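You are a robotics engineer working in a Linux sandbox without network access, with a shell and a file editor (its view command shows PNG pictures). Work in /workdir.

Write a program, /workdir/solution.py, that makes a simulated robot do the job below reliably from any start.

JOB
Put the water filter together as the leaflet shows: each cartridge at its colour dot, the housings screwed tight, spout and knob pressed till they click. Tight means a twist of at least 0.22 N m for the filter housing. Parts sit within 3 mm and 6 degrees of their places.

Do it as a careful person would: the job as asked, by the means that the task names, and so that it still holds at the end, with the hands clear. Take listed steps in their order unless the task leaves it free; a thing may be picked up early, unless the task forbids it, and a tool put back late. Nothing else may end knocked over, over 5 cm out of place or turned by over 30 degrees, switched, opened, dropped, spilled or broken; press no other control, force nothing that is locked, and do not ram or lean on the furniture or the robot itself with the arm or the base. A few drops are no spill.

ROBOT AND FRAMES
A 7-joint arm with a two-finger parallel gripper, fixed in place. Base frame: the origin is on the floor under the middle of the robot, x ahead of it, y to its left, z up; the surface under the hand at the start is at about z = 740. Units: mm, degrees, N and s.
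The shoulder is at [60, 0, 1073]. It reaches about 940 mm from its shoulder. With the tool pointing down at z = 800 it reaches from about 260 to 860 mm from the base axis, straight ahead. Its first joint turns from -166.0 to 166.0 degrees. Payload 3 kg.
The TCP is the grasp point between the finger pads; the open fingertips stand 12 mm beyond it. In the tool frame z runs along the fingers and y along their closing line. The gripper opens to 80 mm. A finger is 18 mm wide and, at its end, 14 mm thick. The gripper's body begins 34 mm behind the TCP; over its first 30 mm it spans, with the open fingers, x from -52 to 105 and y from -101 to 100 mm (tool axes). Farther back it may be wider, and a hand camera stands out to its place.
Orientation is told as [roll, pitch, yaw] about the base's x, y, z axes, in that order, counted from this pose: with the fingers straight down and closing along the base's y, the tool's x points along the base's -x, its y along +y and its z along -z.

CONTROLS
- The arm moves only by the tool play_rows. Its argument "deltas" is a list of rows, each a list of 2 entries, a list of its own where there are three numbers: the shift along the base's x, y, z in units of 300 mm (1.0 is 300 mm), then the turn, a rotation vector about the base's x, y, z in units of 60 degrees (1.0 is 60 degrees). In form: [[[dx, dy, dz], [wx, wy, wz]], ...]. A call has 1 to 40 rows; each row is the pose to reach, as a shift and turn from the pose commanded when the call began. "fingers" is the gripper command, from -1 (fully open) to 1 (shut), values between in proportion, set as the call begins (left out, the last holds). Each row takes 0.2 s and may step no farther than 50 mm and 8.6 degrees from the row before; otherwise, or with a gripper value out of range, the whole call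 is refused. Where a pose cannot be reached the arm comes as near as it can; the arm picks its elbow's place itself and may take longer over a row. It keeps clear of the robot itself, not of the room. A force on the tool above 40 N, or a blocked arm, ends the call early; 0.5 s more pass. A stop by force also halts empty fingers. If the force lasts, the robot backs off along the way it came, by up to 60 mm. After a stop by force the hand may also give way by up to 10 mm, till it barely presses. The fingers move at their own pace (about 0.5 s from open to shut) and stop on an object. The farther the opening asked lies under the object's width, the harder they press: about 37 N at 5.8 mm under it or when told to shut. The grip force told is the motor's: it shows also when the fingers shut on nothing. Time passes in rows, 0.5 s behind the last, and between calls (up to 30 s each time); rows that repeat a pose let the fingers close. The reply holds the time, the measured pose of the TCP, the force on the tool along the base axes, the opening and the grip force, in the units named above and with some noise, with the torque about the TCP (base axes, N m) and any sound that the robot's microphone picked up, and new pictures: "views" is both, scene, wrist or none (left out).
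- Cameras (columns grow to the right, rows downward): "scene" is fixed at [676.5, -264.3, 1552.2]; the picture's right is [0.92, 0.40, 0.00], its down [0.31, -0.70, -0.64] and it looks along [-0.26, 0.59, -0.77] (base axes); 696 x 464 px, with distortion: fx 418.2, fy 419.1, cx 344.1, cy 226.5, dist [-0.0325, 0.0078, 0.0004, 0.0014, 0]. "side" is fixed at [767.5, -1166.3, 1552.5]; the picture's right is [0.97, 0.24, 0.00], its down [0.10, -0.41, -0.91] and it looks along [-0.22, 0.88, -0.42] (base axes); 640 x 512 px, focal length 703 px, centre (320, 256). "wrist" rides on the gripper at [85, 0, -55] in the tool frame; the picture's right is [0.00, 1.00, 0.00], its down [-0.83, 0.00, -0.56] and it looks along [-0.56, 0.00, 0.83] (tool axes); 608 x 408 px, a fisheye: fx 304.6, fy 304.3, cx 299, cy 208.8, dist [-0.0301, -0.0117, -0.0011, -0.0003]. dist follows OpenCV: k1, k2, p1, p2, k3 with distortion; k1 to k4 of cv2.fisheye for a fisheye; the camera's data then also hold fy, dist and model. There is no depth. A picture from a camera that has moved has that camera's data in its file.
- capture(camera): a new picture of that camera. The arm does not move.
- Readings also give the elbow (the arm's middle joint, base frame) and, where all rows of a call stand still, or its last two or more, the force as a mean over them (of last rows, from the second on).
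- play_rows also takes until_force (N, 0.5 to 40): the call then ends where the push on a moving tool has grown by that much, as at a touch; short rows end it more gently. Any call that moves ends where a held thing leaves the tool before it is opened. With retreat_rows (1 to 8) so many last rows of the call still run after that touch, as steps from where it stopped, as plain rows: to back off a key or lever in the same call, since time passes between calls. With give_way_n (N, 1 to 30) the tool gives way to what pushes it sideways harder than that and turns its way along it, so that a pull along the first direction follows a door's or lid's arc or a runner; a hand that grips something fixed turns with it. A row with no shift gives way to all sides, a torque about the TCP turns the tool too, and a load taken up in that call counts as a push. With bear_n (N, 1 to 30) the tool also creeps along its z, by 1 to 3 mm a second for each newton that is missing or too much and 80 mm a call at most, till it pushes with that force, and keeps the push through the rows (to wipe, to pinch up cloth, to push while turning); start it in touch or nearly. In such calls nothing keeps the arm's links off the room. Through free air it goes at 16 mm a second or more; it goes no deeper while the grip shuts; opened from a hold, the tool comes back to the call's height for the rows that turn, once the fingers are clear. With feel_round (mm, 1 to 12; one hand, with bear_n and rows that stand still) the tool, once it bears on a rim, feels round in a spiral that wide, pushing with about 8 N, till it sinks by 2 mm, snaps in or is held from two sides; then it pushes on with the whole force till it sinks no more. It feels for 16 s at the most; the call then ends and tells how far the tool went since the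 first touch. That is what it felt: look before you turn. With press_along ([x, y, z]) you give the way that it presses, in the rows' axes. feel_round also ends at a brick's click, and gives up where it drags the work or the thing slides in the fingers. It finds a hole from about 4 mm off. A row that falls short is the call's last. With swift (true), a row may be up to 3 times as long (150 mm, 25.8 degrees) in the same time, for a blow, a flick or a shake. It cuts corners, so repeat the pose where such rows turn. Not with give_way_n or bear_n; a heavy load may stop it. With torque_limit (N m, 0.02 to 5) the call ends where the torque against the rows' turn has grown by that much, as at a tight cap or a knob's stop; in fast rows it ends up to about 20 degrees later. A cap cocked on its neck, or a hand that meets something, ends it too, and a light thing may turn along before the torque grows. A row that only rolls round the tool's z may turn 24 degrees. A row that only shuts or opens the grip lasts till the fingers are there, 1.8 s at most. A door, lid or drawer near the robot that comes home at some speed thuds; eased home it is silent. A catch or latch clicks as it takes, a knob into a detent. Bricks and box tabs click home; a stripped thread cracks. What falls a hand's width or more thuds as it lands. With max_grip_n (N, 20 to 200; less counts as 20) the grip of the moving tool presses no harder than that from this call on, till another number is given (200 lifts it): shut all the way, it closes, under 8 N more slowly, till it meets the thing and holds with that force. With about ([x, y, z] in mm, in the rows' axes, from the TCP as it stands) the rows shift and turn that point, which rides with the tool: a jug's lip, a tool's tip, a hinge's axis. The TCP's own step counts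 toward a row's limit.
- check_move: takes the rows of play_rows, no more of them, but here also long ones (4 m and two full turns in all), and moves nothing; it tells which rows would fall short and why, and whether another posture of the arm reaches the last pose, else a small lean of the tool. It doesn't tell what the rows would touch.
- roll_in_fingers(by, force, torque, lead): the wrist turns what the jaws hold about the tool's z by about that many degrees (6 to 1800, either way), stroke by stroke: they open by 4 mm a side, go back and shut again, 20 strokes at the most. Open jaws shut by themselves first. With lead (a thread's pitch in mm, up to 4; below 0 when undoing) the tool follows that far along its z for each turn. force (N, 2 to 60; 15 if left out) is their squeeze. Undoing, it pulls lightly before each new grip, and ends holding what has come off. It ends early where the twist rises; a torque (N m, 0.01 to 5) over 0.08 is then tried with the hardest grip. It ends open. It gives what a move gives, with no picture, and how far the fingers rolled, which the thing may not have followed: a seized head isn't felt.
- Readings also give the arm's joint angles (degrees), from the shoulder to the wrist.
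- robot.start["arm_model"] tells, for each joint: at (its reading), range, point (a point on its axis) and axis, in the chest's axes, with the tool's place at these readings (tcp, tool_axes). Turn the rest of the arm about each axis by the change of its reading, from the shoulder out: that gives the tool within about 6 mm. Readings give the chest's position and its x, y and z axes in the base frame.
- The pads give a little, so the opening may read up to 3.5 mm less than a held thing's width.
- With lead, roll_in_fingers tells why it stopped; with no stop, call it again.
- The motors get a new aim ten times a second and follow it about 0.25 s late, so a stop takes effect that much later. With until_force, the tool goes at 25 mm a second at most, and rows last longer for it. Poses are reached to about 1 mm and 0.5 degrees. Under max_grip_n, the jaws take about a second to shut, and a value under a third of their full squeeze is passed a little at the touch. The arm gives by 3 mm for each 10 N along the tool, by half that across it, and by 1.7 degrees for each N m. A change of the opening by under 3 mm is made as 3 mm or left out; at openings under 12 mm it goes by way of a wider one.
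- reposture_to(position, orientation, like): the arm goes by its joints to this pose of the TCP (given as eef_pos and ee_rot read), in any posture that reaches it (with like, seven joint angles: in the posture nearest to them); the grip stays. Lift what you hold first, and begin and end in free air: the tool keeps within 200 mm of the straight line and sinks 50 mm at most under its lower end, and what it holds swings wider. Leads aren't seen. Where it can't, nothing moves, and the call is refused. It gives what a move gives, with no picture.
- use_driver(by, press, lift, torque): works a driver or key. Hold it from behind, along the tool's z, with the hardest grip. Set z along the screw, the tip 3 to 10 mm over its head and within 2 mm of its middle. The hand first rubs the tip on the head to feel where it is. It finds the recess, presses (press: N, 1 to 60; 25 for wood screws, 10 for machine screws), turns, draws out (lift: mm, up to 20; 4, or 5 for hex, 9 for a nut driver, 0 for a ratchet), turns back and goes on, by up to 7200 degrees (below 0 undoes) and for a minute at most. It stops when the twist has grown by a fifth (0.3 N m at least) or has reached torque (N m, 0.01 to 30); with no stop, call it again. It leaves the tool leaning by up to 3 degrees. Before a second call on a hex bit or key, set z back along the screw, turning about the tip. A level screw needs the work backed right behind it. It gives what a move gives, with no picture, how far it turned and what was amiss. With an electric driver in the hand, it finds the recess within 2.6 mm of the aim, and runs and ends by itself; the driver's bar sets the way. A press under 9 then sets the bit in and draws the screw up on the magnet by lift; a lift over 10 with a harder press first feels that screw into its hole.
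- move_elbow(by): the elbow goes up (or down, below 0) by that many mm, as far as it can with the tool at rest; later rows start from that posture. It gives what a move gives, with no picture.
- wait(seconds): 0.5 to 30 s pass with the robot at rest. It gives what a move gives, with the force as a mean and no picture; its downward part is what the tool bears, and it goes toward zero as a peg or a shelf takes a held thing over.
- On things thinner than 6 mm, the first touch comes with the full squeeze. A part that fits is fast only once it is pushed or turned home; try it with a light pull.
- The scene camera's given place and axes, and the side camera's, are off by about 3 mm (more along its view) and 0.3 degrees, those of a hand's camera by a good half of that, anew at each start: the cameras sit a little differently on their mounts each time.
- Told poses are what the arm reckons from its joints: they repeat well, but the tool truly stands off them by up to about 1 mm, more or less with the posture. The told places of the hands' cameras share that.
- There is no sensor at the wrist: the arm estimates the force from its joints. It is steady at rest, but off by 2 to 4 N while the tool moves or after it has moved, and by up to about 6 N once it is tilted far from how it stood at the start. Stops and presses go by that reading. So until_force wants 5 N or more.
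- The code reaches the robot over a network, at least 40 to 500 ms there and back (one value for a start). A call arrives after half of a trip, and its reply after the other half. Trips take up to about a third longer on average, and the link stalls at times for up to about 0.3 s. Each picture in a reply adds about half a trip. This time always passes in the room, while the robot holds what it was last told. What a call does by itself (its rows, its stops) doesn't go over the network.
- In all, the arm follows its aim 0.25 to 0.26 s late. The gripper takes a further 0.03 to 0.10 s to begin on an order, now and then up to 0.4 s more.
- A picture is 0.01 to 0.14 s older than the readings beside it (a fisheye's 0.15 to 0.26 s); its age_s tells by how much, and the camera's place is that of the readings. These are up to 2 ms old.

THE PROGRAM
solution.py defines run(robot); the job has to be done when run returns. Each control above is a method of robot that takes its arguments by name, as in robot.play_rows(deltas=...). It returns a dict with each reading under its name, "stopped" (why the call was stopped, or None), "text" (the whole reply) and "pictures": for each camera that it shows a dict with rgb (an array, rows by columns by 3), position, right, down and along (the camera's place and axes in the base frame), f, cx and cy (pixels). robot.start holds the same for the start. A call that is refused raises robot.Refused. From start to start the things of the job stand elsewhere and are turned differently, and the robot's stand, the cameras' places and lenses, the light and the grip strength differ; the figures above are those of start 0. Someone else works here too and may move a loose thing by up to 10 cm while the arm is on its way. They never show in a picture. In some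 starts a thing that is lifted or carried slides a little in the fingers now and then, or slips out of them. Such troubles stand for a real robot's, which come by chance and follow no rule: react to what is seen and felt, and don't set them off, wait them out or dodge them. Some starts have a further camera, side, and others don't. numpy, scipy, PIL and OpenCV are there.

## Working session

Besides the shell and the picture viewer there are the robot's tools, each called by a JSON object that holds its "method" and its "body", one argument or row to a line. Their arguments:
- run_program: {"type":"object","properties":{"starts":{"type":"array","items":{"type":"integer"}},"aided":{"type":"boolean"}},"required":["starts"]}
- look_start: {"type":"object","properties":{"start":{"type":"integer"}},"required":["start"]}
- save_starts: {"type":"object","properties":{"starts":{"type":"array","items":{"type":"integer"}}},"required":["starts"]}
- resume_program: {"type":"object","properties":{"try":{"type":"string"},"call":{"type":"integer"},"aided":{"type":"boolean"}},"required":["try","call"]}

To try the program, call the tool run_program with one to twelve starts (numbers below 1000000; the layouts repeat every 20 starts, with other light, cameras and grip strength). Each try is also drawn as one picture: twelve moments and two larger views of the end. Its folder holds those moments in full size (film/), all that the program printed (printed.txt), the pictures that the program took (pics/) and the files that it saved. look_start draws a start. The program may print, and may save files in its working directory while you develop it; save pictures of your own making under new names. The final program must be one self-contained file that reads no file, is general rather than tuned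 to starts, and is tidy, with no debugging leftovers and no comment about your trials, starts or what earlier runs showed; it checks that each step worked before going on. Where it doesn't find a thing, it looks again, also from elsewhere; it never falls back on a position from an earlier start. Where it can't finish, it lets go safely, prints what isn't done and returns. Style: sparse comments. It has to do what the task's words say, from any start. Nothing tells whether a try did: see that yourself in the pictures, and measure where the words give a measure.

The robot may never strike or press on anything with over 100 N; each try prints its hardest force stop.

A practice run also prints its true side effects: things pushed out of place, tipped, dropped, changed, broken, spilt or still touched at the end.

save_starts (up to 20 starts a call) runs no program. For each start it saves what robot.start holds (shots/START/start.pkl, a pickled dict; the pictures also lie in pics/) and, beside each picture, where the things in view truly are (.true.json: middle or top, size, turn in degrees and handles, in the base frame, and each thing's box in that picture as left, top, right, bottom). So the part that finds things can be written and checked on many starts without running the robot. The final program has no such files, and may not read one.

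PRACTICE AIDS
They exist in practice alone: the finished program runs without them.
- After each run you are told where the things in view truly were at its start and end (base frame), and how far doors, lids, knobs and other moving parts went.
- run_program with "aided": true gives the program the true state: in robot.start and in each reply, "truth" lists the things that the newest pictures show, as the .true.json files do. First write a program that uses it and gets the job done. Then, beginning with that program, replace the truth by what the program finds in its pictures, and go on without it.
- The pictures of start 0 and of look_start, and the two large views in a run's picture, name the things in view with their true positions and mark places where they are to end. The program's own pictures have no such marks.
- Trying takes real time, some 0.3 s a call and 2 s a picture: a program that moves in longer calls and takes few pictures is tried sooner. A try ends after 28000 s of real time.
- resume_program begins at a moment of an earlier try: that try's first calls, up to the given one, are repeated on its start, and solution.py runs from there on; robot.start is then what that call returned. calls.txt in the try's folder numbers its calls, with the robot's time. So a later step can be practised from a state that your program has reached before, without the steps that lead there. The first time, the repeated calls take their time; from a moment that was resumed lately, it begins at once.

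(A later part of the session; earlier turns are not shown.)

View /workdir/tmp/a.jpg

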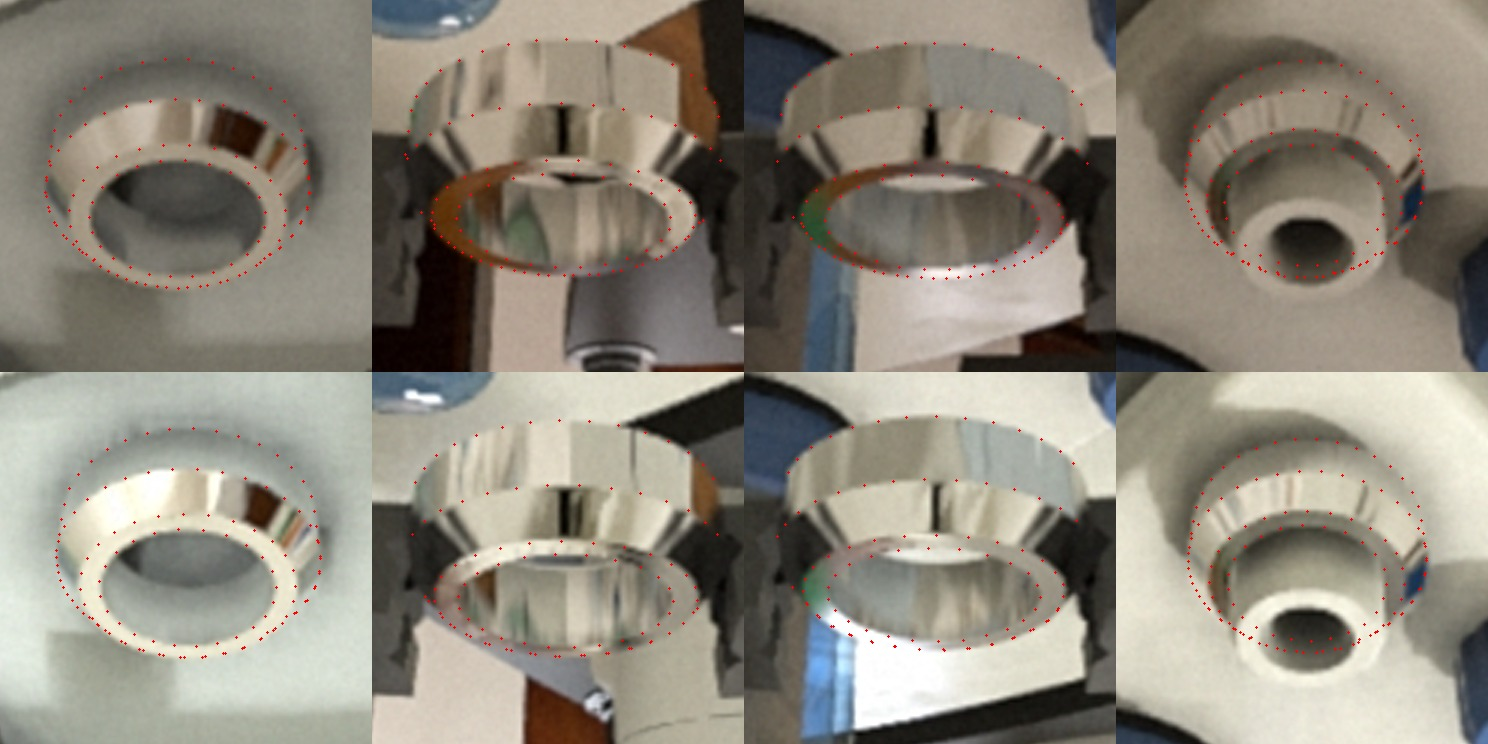

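```bash
cd /workdir && wc -l src/*.py && cat mk.sh && cat src/a_geom.py src/b_vision.py
```

```text
  159 src/a_geom.py
  197 src/b_vision.py
   99 src/c_parts.py
  141 src/d_arm.py
  228 src/e_bench.py
  263 src/f_job.py
   63 src/z_dev.py
 1150 total
#!/bin/sh
cat src/a_geom.py src/b_vision.py src/c_parts.py src/d_arm.py src/e_bench.py src/f_job.py > solution.py
[ "$1" = final ] || cat src/z_dev.py >> solution.py
python -m py_compile solution.py && wc -l solution.py
"""Puts the water filter together in the order of its leaflet."""
from collections import namedtuple
from itertools import permutations

import cv2
import numpy as np
from numpy.linalg import inv, norm
from scipy.ndimage import gaussian_filter1d
from scipy.spatial import ConvexHull
from scipy.spatial.transform import Rotation

UP = np.array([0.0, 0.0, 1.0])


class Trouble(Exception):
    """A step did not work out."""


# ---------------------------------------------------------------- geometry

def pose(p=(0, 0, 0), turn=(0, 0, 0)):
    T = np.eye(4)
    T[:3, :3] = Rotation.from_rotvec(turn, degrees=True).as_matrix()
    T[:3, 3] = p
    return T


def flat(x, y, z, yaw=0.0):
    return pose((x, y, z), (0, 0, yaw))


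def tool_pose(p, yaw, lean=0.0):
    """Fingers down; at yaw 0 the camera looks along +x, and a lean tips the hand toward the camera."""
    return flat(*p, yaw) @ pose(turn=(0, 180 - lean, 0))


def raised(T, dz):
    return pose((0, 0, dz)) @ T


def apply(T, pts):
    return np.asarray(pts, float) @ T[:3, :3].T + T[:3, 3]


def rotvec(T):
    return Rotation.from_matrix(T[:3, :3]).as_rotvec(degrees=True)


def unit(v):
    return v / (norm(v, axis=-1, keepdims=True) + 1e-12)


def wrap(deg):
    return (deg + 180) % 360 - 180


def heading(v):
    return np.degrees(np.arctan2(v[1], v[0]))


def apart(T, U):
    return norm(T[:2, 3] - U[:2, 3])


def circle(r, z, n=48):
    a = np.arange(n) * 2 * np.pi / n
    return np.c_[r * np.cos(a), r * np.sin(a), np.full(n, float(z))]


def grid(xs, ys=(0,), zs=(0,)):
    return np.stack(np.meshgrid(xs, ys, zs), -1).reshape(-1, 3).astype(float)


def square(reach, step):
    line = np.arange(-reach, reach + 1e-6, step)
    return grid(line, line)


class Convex:
    def __init__(self, verts):
        self.verts = np.asarray(verts, float)
        self.planes = np.unique(ConvexHull(self.verts).equations.round(5), axis=0)
        self.mid = self.verts.mean(0)
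        self.radius = norm(self.verts - self.mid, axis=1).max()

    def hides(self, eye, pts, grow=0.0):
        """Which lines from the eye to the points pass through this solid."""
        d = pts - eye
        out = np.zeros(len(pts), bool)
        near = norm(np.cross(unit(d), self.mid - eye), axis=1) < self.radius + grow
        if near.any():
            rate = d[near] @ self.planes[:, :3].T
            rate[np.abs(rate) < 1e-9] = 1e-9
            t = (grow - self.planes[:, 3] - self.planes[:, :3] @ eye) / rate
            enter = np.where(rate < 0, t, 0).max(1)
            out[near] = enter < np.where(rate > 0, t, 1).min(1).clip(max=1)
        return out

    def outline(self, eye, spacing):
        """Points of the silhouette, with tangents and outward directions."""
        along = unit(self.mid - eye)
        u = unit(np.cross(along, (0.3, 0.5, 0.81)))
        d = self.verts - eye
        image = np.c_[d @ u, d @ np.cross(along, u)] / (d @ along)[:, None]
        loop = self.verts[cv2.convexHull((1e3 * image).astype(np.float32), returnPoints=False)[:, 0]]
        loop = np.vstack([loop, loop[:1]])
        s = np.r_[0, np.cumsum(norm(np.diff(loop, axis=0), axis=1))]
        at = np.arange(0, s[-1], spacing)
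        pts, ahead, behind = (np.stack([np.interp((at + k) % s[-1], s, c) for c in loop.T], 1) for k in (0, 0.7, -0.7))
        return pts, unit(ahead - behind), unit(pts - self.mid)

    def column(self):
        """Points round the room that this solid and all beneath it take up."""
        ring = self.outline(self.mid + 3000 * UP, 4)[0] * (1, 1, 0)
        return np.vstack([ring + z * UP for z in np.arange(self.verts[:, 2].max(), 0, -8)])


def lathe(profile, at=(0, 0, 0)):
    return Convex(np.vstack([circle(r, z) for r, z in profile]) + at)


def pipe(a, b, r):
    a, b = np.array(a, float), np.array(b, float)
    ring = Rotation.align_vectors([b - a], [UP])[0].apply(circle(r, 0, 16))
    return Convex(np.vstack([a + ring, b + ring]))


class Shape:
    """Convex solids and round holes (centre, radius, depth), each with the cue that shows its edge."""

    def __init__(self, solids, holes=(), colour=None, spots=(), hollow=False, bulk=None):
        self.solids, self.holes, self.colour, self.spots, self.hollow = solids, holes, colour, spots, hollow
        self.verts = np.vstack([solid.verts for solid, _ in solids])
        self.height = self.verts[:, 2].max()
        self.reach = norm(np.ptp(self.verts, axis=0)) / 2
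        self.bulk = np.vstack([solid.column() for solid, _ in solids]) if bulk is None else bulk

    def hides(self, eye, pts, grow=0.0, skip=None):
        out = np.zeros(len(pts), bool)
        for solid, _ in self.solids:
            if solid is not skip:
                out |= solid.hides(eye, pts, grow)
        return out

    def contour(self, eye, spacing):
        """Visible edges as (cue, points, tangents, directions in which the cue falls)."""
        parts = []
        for solid, cue in self.solids:
            if cue:
                pts, tangent, out = solid.outline(eye, spacing)
                keep = ~self.hides(eye, pts, 0.2, skip=solid)
                parts.append((cue, pts[keep], tangent[keep], out[keep]))
        for centre, r, depth, cue in self.holes:
            radial = circle(1, 0, max(14, int(2 * np.pi * r / spacing)))
            pts = centre + r * radial
            keep = ~self.hides(eye, pts + 0.5 * UP)
            pts[radial @ (eye - centre) < r, 2] -= depth
            parts.append((cue, pts[keep], np.cross(UP, radial)[keep], -radial[keep]))
        return [part for part in parts if len(part[1])]


# ---------------------------------------------------------------- pictures

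CUES = {'light': (1 / 3, 1 / 3, 1 / 3), 'dark': (-1 / 3, -1 / 3, -1 / 3), 'orange': (0.7, 0, -0.7),
        'green': (-0.7, 1, -0.3), 'blue': (-1, 0, 1)}
# Tests on the logarithms of red over green, blue over green, and green over the picture's white.
COLOURS = {'green': lambda r, b, v: (r < -0.4) & (b < -0.12),
           'orange': lambda r, b, v: (r > 0.3) & (b < -0.35) & (v > -1.1),
           'blue': lambda r, b, v: (b - r > 0.2) & (b > 0.05),
           'deep blue': lambda r, b, v: (b - r > 0.55) & (b > 0.25),
           'black': lambda r, b, v: (abs(r) < 0.2) & (abs(b) < 0.2) & (v < -0.62),
           'white': lambda r, b, v: (abs(r) < 0.1) & (abs(b + 0.05) < 0.1) & (v > -0.55),
           'grey': lambda r, b, v: (abs(r) < 0.15) & (abs(b) < 0.15) & (v > -0.75),
           'slate': lambda r, b, v: (b - r > 0.035) & (b - r < 0.25)}


class View:
    """A picture of the hand's fisheye camera, with the tool's pose, and the hand and its load that hide part of it."""

    def __init__(self, pic, tool, hand, load=(), white=None):
        self.told = np.array(pic['position'], float), np.array([pic['right'], pic['down'], pic['along']], float)
        self.eye, self.axes = self.told
        self.tool, self.hand, self.load = tool, hand, load
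        self.f = np.array([pic['f'], pic['fy']], float)
        self.c = np.array([pic['cx'], pic['cy']], float)
        self.dist = np.array(pic['dist'], float)
        rgb = np.asarray(pic['rgb'], np.float32)
        grey = rgb.mean(2)
        lo, hi = np.percentile(grey, (60, 90))
        self.white = np.median(rgb[(grey >= lo) & (grey <= hi)], axis=0)
        tint = self.white if white is None else white * self.white.mean() / white.mean()
        self.rgb = (rgb / tint).astype(np.float32)
        self.size = np.array(grey.shape[::-1])
        self.fields = {}

    def mounted(self, error):
        """Corrects the camera's place by a shift and a turn in the tool's axes."""
        R = self.tool[:3, :3]
        self.eye = self.told[0] + R @ error[:3]
        self.axes = self.told[1] @ (R @ pose(turn=error[3:6])[:3, :3] @ R.T).T
        return self

    def project(self, pts):
        q = (pts - self.eye) @ self.axes.T
        r = np.hypot(q[..., 0], q[..., 1]) + 1e-9
        t = np.minimum(np.arctan2(r, q[..., 2]), 1.5)
        t2, k = t * t, self.dist
        s = t * (1 + t2 * (k[0] + t2 * (k[1] + t2 * (k[2] + t2 * k[3])))) / r
        return q[..., :2] * s[..., None] * self.f + self.c

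    def inside(self, px, margin=3):
        framed = ((px > margin) & (px < self.size - 1 - margin)).all(-1)
        return framed & (norm(px - self.c, axis=-1) < 0.49 * self.size[0] - margin)

    def visible(self, pts, others=()):
        ok = self.inside(self.project(pts))
        for shape, T in [(self.hand, self.tool), *self.load, *others]:
            if ok.any() and not shape.hollow:
                back = inv(T)
                ok[ok] = ~shape.hides(apply(back, self.eye), apply(back, pts[ok] + 2.5 * unit(self.eye - pts[ok])), 0.5)
        return ok

    def sample(self, px, image=None):
        px = np.asarray(px, np.float32)
        rows = px.reshape(-1, px.shape[-2], 2)
        out = cv2.remap(self.rgb if image is None else image, rows[..., 0], rows[..., 1], cv2.INTER_LINEAR)
        return out.reshape(*px.shape[:-1], -1)

    def tones(self, pts):
        r, g, b = np.moveaxis(np.log(self.sample(self.project(pts)) + 0.01), -1, 0)
        return r - g, b - g, g

    def field(self, cue, blur):
        """The direction in which a cue falls, saturated; for 'any', an edge's doubled angle."""
        if (cue, blur) not in self.fields:
            soft = cv2.GaussianBlur(np.log(self.rgb + 0.15), (0, 0), blur)
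            dy, dx = np.array(np.gradient(soft, axis=(0, 1))) * -blur
            if cue == 'any':
                xx, xy, yy = (dx * dx).mean(2), (dx * dy).mean(2), (dy * dy).mean(2)
                field = np.dstack([xx - yy, 2 * xy]) / (xx + yy + 0.012 ** 2)[..., None]
            else:
                field = np.dstack([dx @ CUES[cue], dy @ CUES[cue]])
                field /= np.sqrt((field ** 2).sum(2, keepdims=True) + 0.012 ** 2)
            self.fields[cue, blur] = field.astype(np.float32)
        return self.fields[cue, blur]

    def scale(self, p):
        """Pixels to the millimetre at a point."""
        return self.f[0] / norm(p - self.eye)

    def trace(self, shape, T, spacing, others):
        """A shape's visible edges as (cue, share of all its edges, own points, pixels, tangents, normals)."""
        parts = shape.contour(apply(inv(T), self.eye), spacing)
        count = sum(len(part[1]) for part in parts)
        for cue, local, tangent, out in parts:
            keep = self.visible(apply(T, local), others)
            if keep.any():
                px, ahead, outside = (self.project(apply(T, (local + 0.1 * d)[keep])) for d in (0, tangent, out))
                t = unit(ahead - px)
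                n = t[:, ::-1] * (1, -1)
                yield cue, 1 / count, local[keep], px, t, n * np.sign(((outside - px) * n).sum(1, keepdims=True))


def edges(view, shape, T, reach, others=()):
    """For each visible point of a shape the best edge within reach (px): point, edge pixel, normal, weight."""
    found = [(np.zeros((0, 3)), np.zeros((0, 2)), np.zeros((0, 2)), np.zeros(0))]
    steps = np.arange(-reach - 2.5, reach + 2.51, 0.5)
    s = steps[4:-4]
    for cue, _, local, px, t, n in view.trace(shape, T, np.clip(3 / view.scale(T[:3, 3]), 1.2, 5), others):
        line = px[:, None] + steps[:, None] * n[:, None]
        colour = sum(view.sample(line + k * t[:, None]) for k in (-1, 0, 1)) / 3
        slope = -2 * gaussian_filter1d(colour, 1.3, axis=1, order=1)[:, 4:-4]
        g = norm(slope, axis=2) / 1.7 if cue == 'any' else slope @ np.array(CUES[cue])
        peak = (g[:, 1:-1] >= g[:, :-2]) & (g[:, 1:-1] > g[:, 2:])
        merit = np.where(peak, np.sqrt(g[:, 1:-1].clip(0)) * np.exp(-0.5 * (s[1:-1] / reach) ** 2), 0)
        i, row = merit.argmax(1) + 1, np.arange(len(px))
        a, b, c = g[row, i - 1], g[row, i], g[row, i + 1]
        offset = s[i] + np.clip(0.25 * (a - c) / np.minimum(a - 2 * b + c, -1e-9), -0.5, 0.5)
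        found.append((local, px + offset[:, None] * n, n, (merit.max(1) > 0) * np.clip((b - 0.008) / 0.03, 0, 1)))
    return [np.concatenate(column) for column in zip(*found)]


def align(state, shape, sigma, reaches, others=()):
    """Finds the x, of prior width sigma, for which state(x) = (views, pose) lays a shape on its edges.

    Also gives the share of the outline that then has an edge."""
    sigma = np.array(sigma, float)
    x, free = np.zeros(len(sigma)), np.flatnonzero(sigma)
    prior = 1 / sigma[free] ** 2

    def misfit(x):
        views, T = state(x)
        return np.concatenate([((v.project(apply(T, pts)) - px) * n).sum(1) for v, (pts, px, n, _) in zip(views, seen)])

    for reach in reaches:
        views, T = state(x)
        seen = [edges(v, shape, T, reach, others) for v in views]
        weight = np.concatenate([found[3] for found in seen])
        if len(weight) < 10:
            return 0 * x, 0.0
        for _ in range(4):
            r = misfit(x)
            J = np.stack([(misfit(x + 0.01 * np.eye(len(x))[k]) - r) / 0.01 for k in free], 1)
            w = weight / (1 + (3 * r / reach) ** 2) / max(1.0, reach / 3) ** 2
            x[free] -= np.linalg.solve(J.T @ (w[:, None] * J) + np.diag(prior), J.T @ (w * r) + prior * x[free])
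    return x, float(np.mean(weight * (np.abs(misfit(x)) < 1.2)))


def fit(views, shape, T, sigma, others=(), pivot=(0, 0, 0), reaches=(5, 3, 2, 1.5)):
    """Refines a pose by shifts and turns in its own axes."""
    before, after = T @ pose(pivot), inv(pose(pivot))
    x, support = align(lambda x: (views, before @ pose(x[:3], x[3:]) @ after), shape, sigma, reaches, others)
    return before @ pose(x[:3], x[3:]) @ after, support


def likeness(views, shape, T, shifts, blur, others=()):
    """How well outline and colour agree with the pictures (up to 1), at T moved by each shift."""
    paint = np.ones(len(shifts))
    if shape.colour:
        spots = apply(T, shape.spots) + shifts[:, None]
        right = [COLOURS[shape.colour](*v.tones(spots)) for v in views]
        if np.any(right, axis=0).mean(1).max() < 0.3:
            return 0 * paint
        seen = np.array([v.visible(spots.reshape(-1, 3), others).reshape(spots.shape[:2]) for v in views])
        paint = np.clip((seen & right).mean(2).sum(0) / np.maximum(seen.mean(2).sum(0), 0.3) / 0.6, 0, 1)
    total, weight = np.zeros((2, len(shifts)))
    for view in views:
        for cue, share, local, _, _, n in view.trace(shape, T, shape.reach / 9, others):
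            if cue == 'any':
                n = np.c_[n[:, 0] ** 2 - n[:, 1] ** 2, 2 * n[:, 0] * n[:, 1]]
            px = view.project(apply(T, local) + shifts[:, None])
            ok = view.inside(px)
            total += share * (ok * (view.sample(px, view.field(cue, blur)) * n).sum(2)).sum(1)
            weight += share * ok.sum(1)
    return paint * total / np.maximum(weight, 0.5)


def search(views, shape, places, turns=(np.eye(4),), blur=1.5, others=()):
    """Ranks the poses that the places and turns give, best first, as (likeness, pose)."""
    cells = np.unique((places - places.min(0)) // max(40, shape.reach), axis=0, return_inverse=True)[1].ravel()
    found = []
    for cell in range(cells.max() + 1):
        group = places[cells == cell]
        middle = group.mean(0)
        for turn in turns:
            scores = likeness(views, shape, pose(middle) @ turn, group - middle, blur, others)
            found.append((scores.max(), pose(group[scores.argmax()]) @ turn))
    return sorted(found, key=lambda hit: -hit[0])


def yaws(middle, reach, step):
    return [flat(0, 0, 0, middle + d) for d in np.arange(-reach, reach + 1e-6, step)]


def attitude(T):
    return pose(turn=rotvec(T))
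```

```bash
cd /workdir && cat src/c_parts.py src/d_arm.py
```

```text
# ---------------------------------------------------------------- the kit

TABLE = 740.0
TRAY_FLOOR, TRAY_RIM, RAIL_LINE = 4.0, 12.0, -51.0
HOLDER = (105.0, -52.0, 6.0)
# Places on the filter's base: from the middle of its foot, x along it, y to its back.
SLAB, NECK_TOP, BOSS_TOP, STEM_TOP = 30.0, 44.0, 52.0, 42.0
NECKS = ((-125.0, 0.0), (-35.0, 0.0), (55.0, 0.0))
BOSS, STEM = (135.1, 20.25), (143.1, -26.65)
DOTS = [(x - 35, -50, 15) for x, _ in NECKS]


def cartridge(cue, colour):
    body = lathe([(17.5, 0), (18.5, 1), (18.5, 98.5), (17, 100)])
    return Shape([(body, cue)], [((0, 0, 100), 6.0, 0, 'light')], colour, circle(12, 100, 5))


def tray(length, width, rails=()):
    corners = square(1, 2) * (length / 2 - 16, width / 2 - 16, 0)
    rim, wall = (Convex(np.vstack([c + circle(r, z - d, 16) for c in corners for d in (0, 1)]))
                 for r, z in ((16, TRAY_RIM), (11, TRAY_RIM - 1.5)))
    bars = [(Convex(grid((-124, 124), (y - 3, y + 3), (TRAY_RIM - 0.5, TRAY_RIM))), 'light') for y in rails]
    bulk = np.vstack([solid.column() for solid in (rim, wall, *(bar for bar, _ in bars))])
    spots = square(1, 2 / 3) * (length / 2 - 18, width / 2 - 18, 0) + TRAY_FLOOR * UP
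    return Shape([(Convex(rim.verts - UP), 'blue'), *bars], (), 'slate', spots, hollow=True, bulk=bulk)


GOOSENECK = [(0, 0, 54), *[(27 - 27 * np.cos(a), 0, 131 + 27 * np.sin(a)) for a in np.linspace(0, np.pi, 7)], (54, 0, 114)]
SHEET = grid(np.linspace(-205, 205, 30), np.linspace(0, 1, 30)) @ [(1, 0, 0), (0, 134, 274), (0, 0, 0)]
SHAPES = {
    'seal': Shape([(lathe([(27.5, 0), (28, 0.5), (28, 3.5), (27.5, 4)]), 'dark')], [((0, 0, 4), 24, 4, 'dark')],
                  'black', circle(26, 3, 8), hollow=True),
    'sediment cartridge': cartridge('any', 'white'),
    'carbon cartridge': cartridge('dark', 'black'),
    'mineral cartridge': cartridge('orange', 'orange'),
    'cap': Shape([(lathe([(21.6, 0), (21.6, 10.6), (20.1, 12.2)]), 'green')], (), 'green', circle(13, 12, 5)),
    'housing': Shape([(lathe([(28.4, 0), (28.4, 18)]), 'blue'), (lathe([(27.3, 17), (26.6, 117), (21.5, 122.5)]), 'any')],
                     (), 'blue', circle(14, 122, 5)),
    'knob': Shape([(lathe([(12.4, 0), (12.4, 17.5), (11.2, 19)]), 'blue')], (), 'deep blue', circle(6, 19, 5)),
    'trim ring': Shape([(lathe([(17.8, 0), (17.8, 7.8), (14.2, 12)]), None)], [((0, 0, 12), 11.6, 0, 'light')],
                       'grey', circle(13, 12, 6)),
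    'spout': Shape([(lathe([(13, 16), (13, 46), (5, 54)]), 'any'),
                    *[(pipe(a, b, 5), 'any') for a, b in zip(GOOSENECK, GOOSENECK[1:])]]),
    'cartridge tray': tray(288, 228, (RAIL_LINE - 18, RAIL_LINE + 18)),
    'housing tray': tray(288, 197),
    'leaflet': Shape([(Convex(np.vstack([SHEET, SHEET + (0, 1, 0)])), 'any')], hollow=True, bulk=SHEET),
}
RIMS = {'cartridge tray': tray(288, 228), 'housing tray': SHAPES['housing tray']}
CARTRIDGES = ('sediment cartridge', 'carbon cartridge', 'mineral cartridge')
PACKED = {'cartridge tray': (*CARTRIDGES, 'cap', 'seal'), 'housing tray': ('housing', 'spout', 'knob', 'trim ring')}

# width between the pads, opening on the way down, grip point and lean in the part's axes,
# heights of its foot where it meets its seat, where it is surely in and where it is home, least likeness that counts
Part = namedtuple('Part', 'count width opening grip lean entry inside home sure')
PARTS = {
    'seal': Part(3, 4.5, 16, (0, 26, 11), 0, NECK_TOP, NECK_TOP, SLAB, 0.55),
    **{kind: Part(1, 36.5, 52, (0, 0, 85), 0, 54, 42, SLAB, 0.55) for kind in CARTRIDGES},
    'cap': Part(3, 43, 52, (0, 0, 15), 0, 130, 127.5, 121, 0.6),
    'housing': Part(3, 54.5, 67, (0, 0, 108), 0, 133, 42, 34, 0.5),
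    'knob': Part(1, 25.2, 35, (0, 0, 16), 0, STEM_TOP, 39, 30.5, 0.6),
    'trim ring': Part(1, 35, 44, (0, 0, 15), 8, BOSS_TOP, 48, SLAB, 0.65),
    'spout': Part(1, 10.1, 26, (1.8, 0, 138), 15, BOSS_TOP, 48, 36, 0.35),
}
THREAD_START = 40.0


def assembly(fitted):
    """The filter's base with the parts (kind, pose on the base) that are on it."""
    def taken(xy, *kinds):
        return any(kind in kinds and norm(T[:2, 3] - xy) < 10 for kind, T in fitted)

    solids = [(Convex(grid((-170, 170), (-50, 50), (0, SLAB - 0.5))), None),
              (lathe([(11, SLAB), (11, BOSS_TOP)], (*BOSS, 0)), None)]
    solids += [(lathe([(23, SLAB), (23, NECK_TOP)], (*xy, 0)), None) for xy in NECKS]
    holes = [((*xy, NECK_TOP), 19.9, 0, 'light') for xy in NECKS if not taken(xy, 'housing', *CARTRIDGES)]
    if not taken(BOSS, 'spout'):
        holes.append(((*BOSS, BOSS_TOP), 6.4, 0, 'light'))
    if not taken(STEM, 'knob'):
        solids.append((lathe([(3.4, SLAB), (3.4, STEM_TOP - 1.5), (2.2, STEM_TOP)], (*STEM, 0)), 'orange'))
    for kind, T in fitted:
        if kind == 'housing' or not taken(T[:2, 3], 'housing'):
            firm = kind in ('seal', 'housing', 'knob')
            solids += [(Convex(apply(T, solid.verts)), cue if firm else None) for solid, cue in SHAPES[kind].solids]
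    return Shape(solids, holes)


def hand_boxes(gap):
    """The fingers, the body, the camera and the wrist as (low corner, high corner) in the tool's axes."""
    g = gap / 2
    boxes = [((-w, w), sorted((s * g, s * (g + t))), zs) for s in (1, -1) for w, t, zs in ((9, 14, (-12, 12)), (12, 28, (-34, -12)))]
    boxes += [((-31, 31), (-101, 101), (-105, -34)), ((-52, -30), (-21, 21), (-80, -38)),
              ((30, 105), (-25, 25), (-85, -34)), ((-52, 52), (-52, 52), (-300, -105))]
    return np.array(boxes, float).transpose(0, 2, 1)


def hand_shape(gap):
    return Shape([(Convex(grid(*(box + [[-0.7], [0.7]]).T)), None) for box in hand_boxes(gap)[:5]], bulk=())


# ---------------------------------------------------------------- the arm

SHOULDER = np.array([60.0, 0.0, 1073.0])
TRAVEL = 1000.0
STILL = ((0, 0, 0), (0, 0, 0))


def roll_needed(T):
    """The last joint's angle at a pose, with the elbow upright."""
    return wrap(heading(T[:3, 3] - SHOULDER) - heading(T[:3, 1]) + 135) - 45


def overreach(T):
    """By how much the wrist would be too far from the shoulder."""
    flange = T[:3, 3] - 207 * T[:3, 2] - SHOULDER
    return norm(flange - 88 * unit(flange - (flange @ T[:3, 2]) * T[:3, 2])) - 703


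def within_reach(T):
    while overreach(T) > 0:
        T = pose(5 * unit((SHOULDER - T[:3, 3]) * (1, 1, 0))) @ T
    return T


def at_height(T, z):
    return raised(T, z - T[2, 3])


class Arm:
    def __init__(self, robot):
        self.robot, self.reply = robot, robot.start
        self.clicked = False

    @property
    def pose(self):
        turn = Rotation.from_euler('xyz', self.reply['ee_rot'], degrees=True).as_rotvec(degrees=True)
        return pose(self.reply['eef_pos'], turn) @ pose(turn=(0, 180, 0))

    @property
    def gap(self):
        return self.reply['finger_gap']

    @property
    def roll(self):
        return self.reply['joint angles'][6]

    def rows(self, steps, gap=None, **options):
        """Plays (shift, turn) steps, in mm and degrees from where the tool is; tells whether they all ran."""
        if gap is not None:
            options['fingers'] = 1 - gap / 40
        deltas = [[(np.array(d) / 300).tolist(), (np.array(w) / 60).tolist()] for d, w in steps]
        self.reply = self.robot.play_rows(deltas=deltas, **options)
        self.clicked |= any(sound in str(self.reply.get('heard')) for sound in ('snap', 'click'))
        if 'left the tool' in str(self.reply['stopped']):
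            raise Trouble('the part slipped out of the fingers')
        return not self.reply['stopped']

    def fingers(self, gap):
        self.rows([STILL] * (6 if gap == 0 else 3), gap=gap, max_grip_n=60)

    def move(self, goal, step=45, spin=0.0, **options):
        """A straight move with eased ends; spin is the part of the turn that is made about the vertical."""
        start = self.pose
        shift = goal[:3, 3] - start[:3, 3]
        rest = rotvec(flat(0, 0, 0, -spin) @ goal @ inv(start))
        count = int(np.ceil(max(norm(shift) / step, (abs(spin) + norm(rest)) / 8, 1)))
        speed = np.r_[0.33, 0.67, np.ones(count - 2), 0.67, 0.33] if count > 2 else np.ones(count)
        shares = np.cumsum(speed) / speed.sum()
        for part in np.array_split(shares, np.ceil(max(len(shares) / 38, abs(spin) / 150))):
            now = self.pose
            steps = [(start[:3, 3] + s * shift - now[:3, 3],
                      rotvec(flat(0, 0, 0, s * spin) @ pose(turn=s * rest) @ start @ inv(now))) for s in part]
            if not self.rows(steps + steps[-1:], **options):
                return False
        return True

    def rise(self, z):
        return z - self.pose[2, 3] < 3 or self.move(within_reach(at_height(self.pose, z)), step=35)

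    def swing(self, goal, **options):
        """A move that turns the way that the wrist allows."""
        now = self.pose
        spin = heading(goal[:3, 1]) - heading(now[:3, 1])
        wanted = wrap(heading(goal[:3, 3] - SHOULDER) - heading(now[:3, 3] - SHOULDER)) + self.roll - roll_needed(goal)
        if not self.move(goal, spin=wanted + wrap(spin - wanted), **options):
            raise Trouble('a move was cut short')

    def travel(self, goal, **options):
        """Up, then across above everything."""
        if not self.rise(min(goal[2, 3], TRAVEL + 70)):
            raise Trouble('the way up was cut short')
        self.swing(goal, **options)

    def feel(self, goal, step=20, force=8, **options):
        """A slow move that ends at a touch; tells whether it got there."""
        for _ in range(4):
            before = self.pose[:3, 3]
            if self.move(goal, step, until_force=force, **options):
                return True
            if norm(self.pose[:3, 3] - before) < 2:
                break
        return norm(self.pose[:3, 3] - goal[:3, 3]) < 1

    def descend(self, goal, **options):
        if not self.feel(goal, **options):
            raise Trouble('the hand met something on the way down')

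    def settle(self, goal, tip=(0, 0, 0)):
        """Takes out the small error that a move leaves at a point of the tool."""
        for _ in range(4):
            error = (apply(goal, tip) - apply(self.pose, tip)) * (1, 1, 0)
            if norm(error) > 0.35:
                self.rows([(0.6 * error, (0, 0, 0))] * 2)

    def press(self, force, rows=7, **options):
        self.rows([STILL] * rows, bear_n=force, press_along=[0, 0, -1], **options)

    def push(self, z, most, click=False):
        """Bears down, harder only while nothing gives, till the tool rests at z or the part clicks."""
        force = 6
        while force <= most and not (click and self.clicked):
            before = self.pose[2, 3]
            self.press(force)
            if before - self.pose[2, 3] < 0.6:
                if force > 12 and not click and self.pose[2, 3] - z < 1:
                    break
                force += 4
        self.press(1, rows=4)

    def twist(self, angle, rate, **options):
        """Turns clockwise; tells whether the twist limit ended it."""
        count = int(np.ceil(angle / rate))
        steps = [((0, 0, 0), (0, 0, -angle * k / count)) for k in range(1, count + 1)]
        return not self.rows(steps + steps[-1:], **options)

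    def nudge(self, angle):
        """Turns a little clockwise and tells the twist that it then holds at rest."""
        self.rows([((0, 0, 0), (0, 0, -angle))] * 5)
        return self.reply['moment'][2]
```

```bash
cd /workdir && cat src/e_bench.py
```

```text
# ---------------------------------------------------------------- what stands where

UPRIGHT = (2, 2, 0.3, 0, 0, 0)
TURNABLE = (2, 2, 0, 0, 0, 2)


class Bench:
    """Finds the things on the table and keeps track of them."""

    def __init__(self, arm):
        self.arm = arm
        self.white, self.mount = None, np.zeros(6)
        self.base, self.fitted, self.model = None, [], assembly([])
        self.fixed, self.loose = {}, {kind: [] for kind in PARTS}
        self.middle = {}
        self.in_hand, self.held = None, None

    def look(self):
        arm = self.arm
        arm.rows([STILL], views='wrist')
        load = [(SHAPES[self.in_hand], arm.pose @ self.held)] if self.in_hand else []
        return View(arm.reply['pictures']['wrist'], arm.pose, hand_shape(arm.gap), load, self.white).mounted(self.mount)

    def overlook(self, point, roll=0):
        """A picture from high over a point, with the camera facing nearly straight down."""
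        yaw = heading(point - SHOULDER) - roll
        tool = tool_pose(apply(flat(*point[:2], 0, yaw), (25, 0, 1075)), yaw, -20)
        self.arm.travel(within_reach(tool), gap=None if self.in_hand else 80)
        return self.look()

    def add(self, kind, T):
        self.fitted.append((kind, inv(self.base) @ T))
        self.model = assembly(self.fitted)

    def missing(self, kind):
        return PARTS[kind].count - sum(kind == other for other, _ in self.fitted)

    def others(self, skip=None):
        things = [(SHAPES[kind], T) for kind, poses in self.loose.items() for T in poses]
        things += [(SHAPES[kind], T) for kind, T in self.fixed.items()]
        things += [] if self.base is None else [(self.model, self.base)]
        return [(shape, T) for shape, T in things if T is not skip]

    def grounded(self, places, kind):
        """Puts places on the surface that a part would stand on there."""
        places = places * (1, 1, 0) + TABLE * UP
        for name in PACKED:
            local = np.abs(apply(inv(self.fixed[name]), places))
            places[(local[:, :2] < SHAPES[name].verts[:, :2].max(0)).all(1), 2] = TABLE + TRAY_FLOOR
        if kind == 'seal':
            local = np.abs(apply(inv(self.fixed['cartridge tray']), places) - (0, RAIL_LINE, 0))
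            places[(local[:, :2] < (124, 17)).all(1), 2] = TABLE + TRAY_RIM
        places[(np.abs(apply(inv(self.base), places))[:, :2] < (170, 50)).all(1), 2] = TABLE + SLAB
        return places

    def survey(self):
        views = self.sweep()
        self.white = np.median([view.white for view in views], axis=0)
        self.calibrate()
        for view in views:
            view.mounted(self.mount)
        places = apply(self.base, square(170, 7) + (60, 200, 0))
        turns = yaws(heading(self.base[:, 0]), 36, 3)
        self.fixed['leaflet'] = self.best(views, SHAPES['leaflet'], places, turns, 3)[1]
        for name in PACKED:
            self.find_tray(name, views)
        for name in reversed(PACKED):
            self.scan(name)

    def sweep(self):
        """Looks over the whole table for the two trays and the base between them."""
        places = square(860, 5) + (*SHOULDER[:2], TABLE + TRAY_FLOOR)
        places = places[(abs(norm((places - SHOULDER)[:, :2], axis=1) - 540) < 320) & (places[:, 0] > -150)]
        views = []
        for bearings, radius in (((55, 15, -25), 515), ((-45, -5, 35, 75), 580)):
            views += [self.overlook(apply(flat(*SHOULDER, bearing), (radius, 0, 0))) for bearing in bearings]
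            hits = {name: self.distinct(search(views, SHAPES[kind], places), 3, PARTS[kind].sure)
                    for name, kind in (('cartridge tray', 'cap'), ('housing tray', 'housing'))}
            if all(hits.values()):
                self.middle = {name: np.mean([T[:3, 3] for _, T in found], 0) for name, found in hits.items()}
                left, right = self.middle.values()
                turns = [turn for flip in (0, 180) for turn in yaws(heading(right - left) + flip, 42, 3)]
                return views + self.find_base((left + right) / 2 - TRAY_FLOOR * UP, turns)
        raise Trouble('the trays of parts were not found')

    @staticmethod
    def best(views, shape, places, turns, blur, others=()):
        score, T = search(views, shape, places, turns, blur, others)[0]
        return score, fit(views, shape, T, TURNABLE, others)[0]

    @staticmethod
    def distinct(hits, count, least):
        kept = []
        for score, T in hits:
            if score > least and len(kept) < count and all(apart(T, U) > 20 for _, U in kept):
                kept.append((score, T))
        return kept

    def calibrate(self):
        """Views of the base from several sides tell how the camera sits on the hand; one of them shows the dots."""
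        views = []
        for z, turns in ((TRAVEL, (90, 0, -90)), (875, (-90, 0, 90))):
            for turn in turns:
                tool = self.base @ tool_pose((-20, -40 * (turn == 0), z - TABLE), 90 + turn)
                if views and self.arm.pose[2, 3] > z + 10:
                    self.arm.descend(tool)
                else:
                    self.arm.travel(tool)
                views.append(self.look())

        def state(x):
            return [view.mounted(x[:6]) for view in views], self.base @ flat(x[6], x[7], 0, x[8])

        x, support = align(state, self.model, (2, 2, 2, 0.3, 0.3, 0.3, 5, 5, 2), (10, 6, 4, 3, 2, 1.5))
        if support < 0.6:
            raise Trouble('the views of the base do not agree')
        self.mount, self.base = x[:6], state(x)[1]
        r, b, v = (tone.mean(1) for tone in views[4].tones(np.array([apply(self.base, dot + grid((-2, 0, 2))) for dot in DOTS])))
        merit = {'sediment cartridge': v, 'carbon cartridge': -v, 'mineral cartridge': 2 * (r - b)}
        self.order = max(permutations(CARTRIDGES), key=lambda order: sum(merit[kind][k] for k, kind in enumerate(order)))

    def find_tray(self, name, views):
        places = self.middle[name] * (1, 1, 0) + TABLE * UP + square(120, 6)
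        turns = yaws(heading(self.fixed[name][:, 0]), 32, 4) if name in self.fixed else yaws(0, 90, 3)
        T = self.best(views, RIMS[name], places, turns, 3)[1]
        ends = [attitude(T) @ flat(0, 0, 0, flip) for flip in (0, 180)]
        self.fixed[name] = self.best(views, SHAPES[name], T[:3, 3] + square(3, 1), ends, 1.5)[1]
        self.middle[name] = self.fixed[name][:3, 3]

    def scan(self, name, spot=None):
        """Looks for all that is left of a tray's parts, on it, round it and round a further spot."""
        spots = [self.middle[name]] + ([] if spot is None else [spot])
        views = []
        for rolls in ((0, -90), (70, -150)):
            views += [self.overlook(point, roll) for point in spots for roll in rolls]
            self.find_tray(name, views)
            places = np.unique(np.vstack([point // 3 * 3 * (1, 1, 0) + square(240, 3) for point in spots]), axis=0)
            self.loose.update({kind: [] for kind in PACKED[name]})
            for kind in PACKED[name]:
                if self.missing(kind):
                    self.loose[kind] = self.find(kind, views, places)
            if all(len(self.loose[kind]) == self.missing(kind) for kind in PACKED[name]):
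                return

    def find(self, kind, views, places):
        shape, part, others = SHAPES[kind], PARTS[kind], self.others()
        if kind == 'spout':
            holders = [apply(self.fixed['housing tray'] @ flat(0, 0, 0, flip), HOLDER) for flip in (0, 180)]
            score, T = self.best(views, shape, np.vstack([p + square(6, 2) for p in holders]), yaws(0, 180, 6), 1.5, others)
            return [T] if score > part.sure else []
        rated = []
        for score, T in self.distinct(search(views, shape, self.grounded(places, kind), others=others), 10, part.sure - 0.1):
            T, support = fit(views, shape, T, UPRIGHT, others, reaches=(3, 2, 1.5))
            neighbours = [U for poses in self.loose.values() for U in poses] + [self.base @ U for _, U in self.fitted]
            if support > 0.4 and all(apart(T, U) > 25 for U in neighbours):
                rated.append(((likeness(views, shape, T, np.zeros((1, 3)), 1.5, others)[0] + support) / 2, T))
        return [T for _, T in self.distinct(sorted(rated, key=lambda hit: -hit[0]), self.missing(kind), part.sure)]

    def refind(self, view, kind, T, reach=4):
        """The exact pose of a part that stands about where it stood, else None."""
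        shape, others = SHAPES[kind], self.others(T)
        step = min(1.5, 2 / view.scale(T[:3, 3] + shape.height * UP))
        score, U = search([view], shape, T[:3, 3] + square(reach, step), [attitude(T)], 2, others)[0]
        if score < PARTS[kind].sure:
            return None
        return fit([view], shape, U, TURNABLE if kind == 'spout' else UPRIGHT, others)[0]

    def unchanged(self, view):
        """Whether the loose parts that show well near the hand are still in their places."""
        for kind, poses in self.loose.items():
            for T in poses:
                if apart(T, view.tool) < 200 and view.visible(apply(T, SHAPES[kind].verts[::3]), self.others(T)).mean() > 0.8:
                    if self.refind(view, kind, T) is None:
                        return False
        return True

    def follow_base(self, view, xy):
        """Refines the base's pose round one of its seats; tells whether it is still about where it was."""
        others = self.others(self.base)
        turns = [turn @ flat(-xy[0], -xy[1], 0) for turn in yaws(heading(self.base[:, 0]), 1, 1)]
        score, T = search([view], self.model, apply(self.base, (*xy, 0)) + square(4, 1), turns, 2, others)[0]
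        T, support = fit([view], self.model, T, (2, 2, 0, 0, 0, 0.5), others, pivot=(*xy, 0))
        if score > 0.25 and support > 0.5:
            self.base = T
        return self.base is T

    def measure_held(self, view):
        """Follows the held part as it slides or swings between the pads."""
        shape, view.load = SHAPES[self.in_hand], ()
        turns = [attitude(view.tool) @ pose(turn=(0, swing, 0)) @ self.held for swing in range(-12, 13, 2)]
        places = apply(view.tool, grid(np.arange(-6, 6.1, 1), (0,), np.arange(-4, 14.1, 1)))
        starts = (view.tool @ self.held, search([view], shape, places, turns, 2.5)[0][1])
        sigma = (1.5, 1, 1.5, 0.5, 1, 0.5 * (self.in_hand == 'spout'))
        fits = [fit([view], shape, T, sigma, pivot=inv(self.held)[:3, 3]) for T in starts]
        T, support = fits[int(fits[1][1] > fits[0][1] + 0.05)]
        if support < 0.4:
            raise Trouble(f'the {self.in_hand} does not sit well in the fingers')
        self.held, view.load = inv(view.tool) @ T, [(shape, T)]

    def find_base(self, point=None, turns=None):
        if point is None:
            point, turns = self.base[:3, 3], yaws(heading(self.base[:, 0]), 45, 3)
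        views = []
        for roll in (0, -70, 70):
            views.append(self.overlook(point, roll))
            score, T = self.best(views, self.model, point + square(156, 6), turns, 2.5)
            if score > 0.8 - 0.1 * len(views) and views[-1].visible(apply(T, self.model.verts[:8] + 2 * SLAB * UP)).mean() > 0.7:
                self.base = T
                return views
        raise Trouble('the base was not found')

    def roomiest(self, tools, gap, skip=None):
        """Of some poses of the tool the one that keeps the hand best clear of everything, with an easy wrist."""
        points = np.vstack([apply(T, shape.bulk) for shape, T in self.others(skip)])
        points = points[norm(points[:, :2] - tools[0][:2, 3], axis=1) < 220]
        low, high = hand_boxes(gap).transpose(1, 0, 2)[:, :, None]

        def cost(tool):
            local = apply(inv(tool), points)
            out = np.maximum(low - local, local - high)
            room = (norm(out.clip(0), axis=2) + out.max(2).clip(max=0)).min(1, initial=100)
            roll = roll_needed(tool)
            awkward = 0.05 * (roll / 90) ** 2 + max(0, abs(roll + 45) - 135) + max(0, overreach(tool))
            return np.exp(-room / 4).sum() + awkward

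        return min(tools, key=cost)
```

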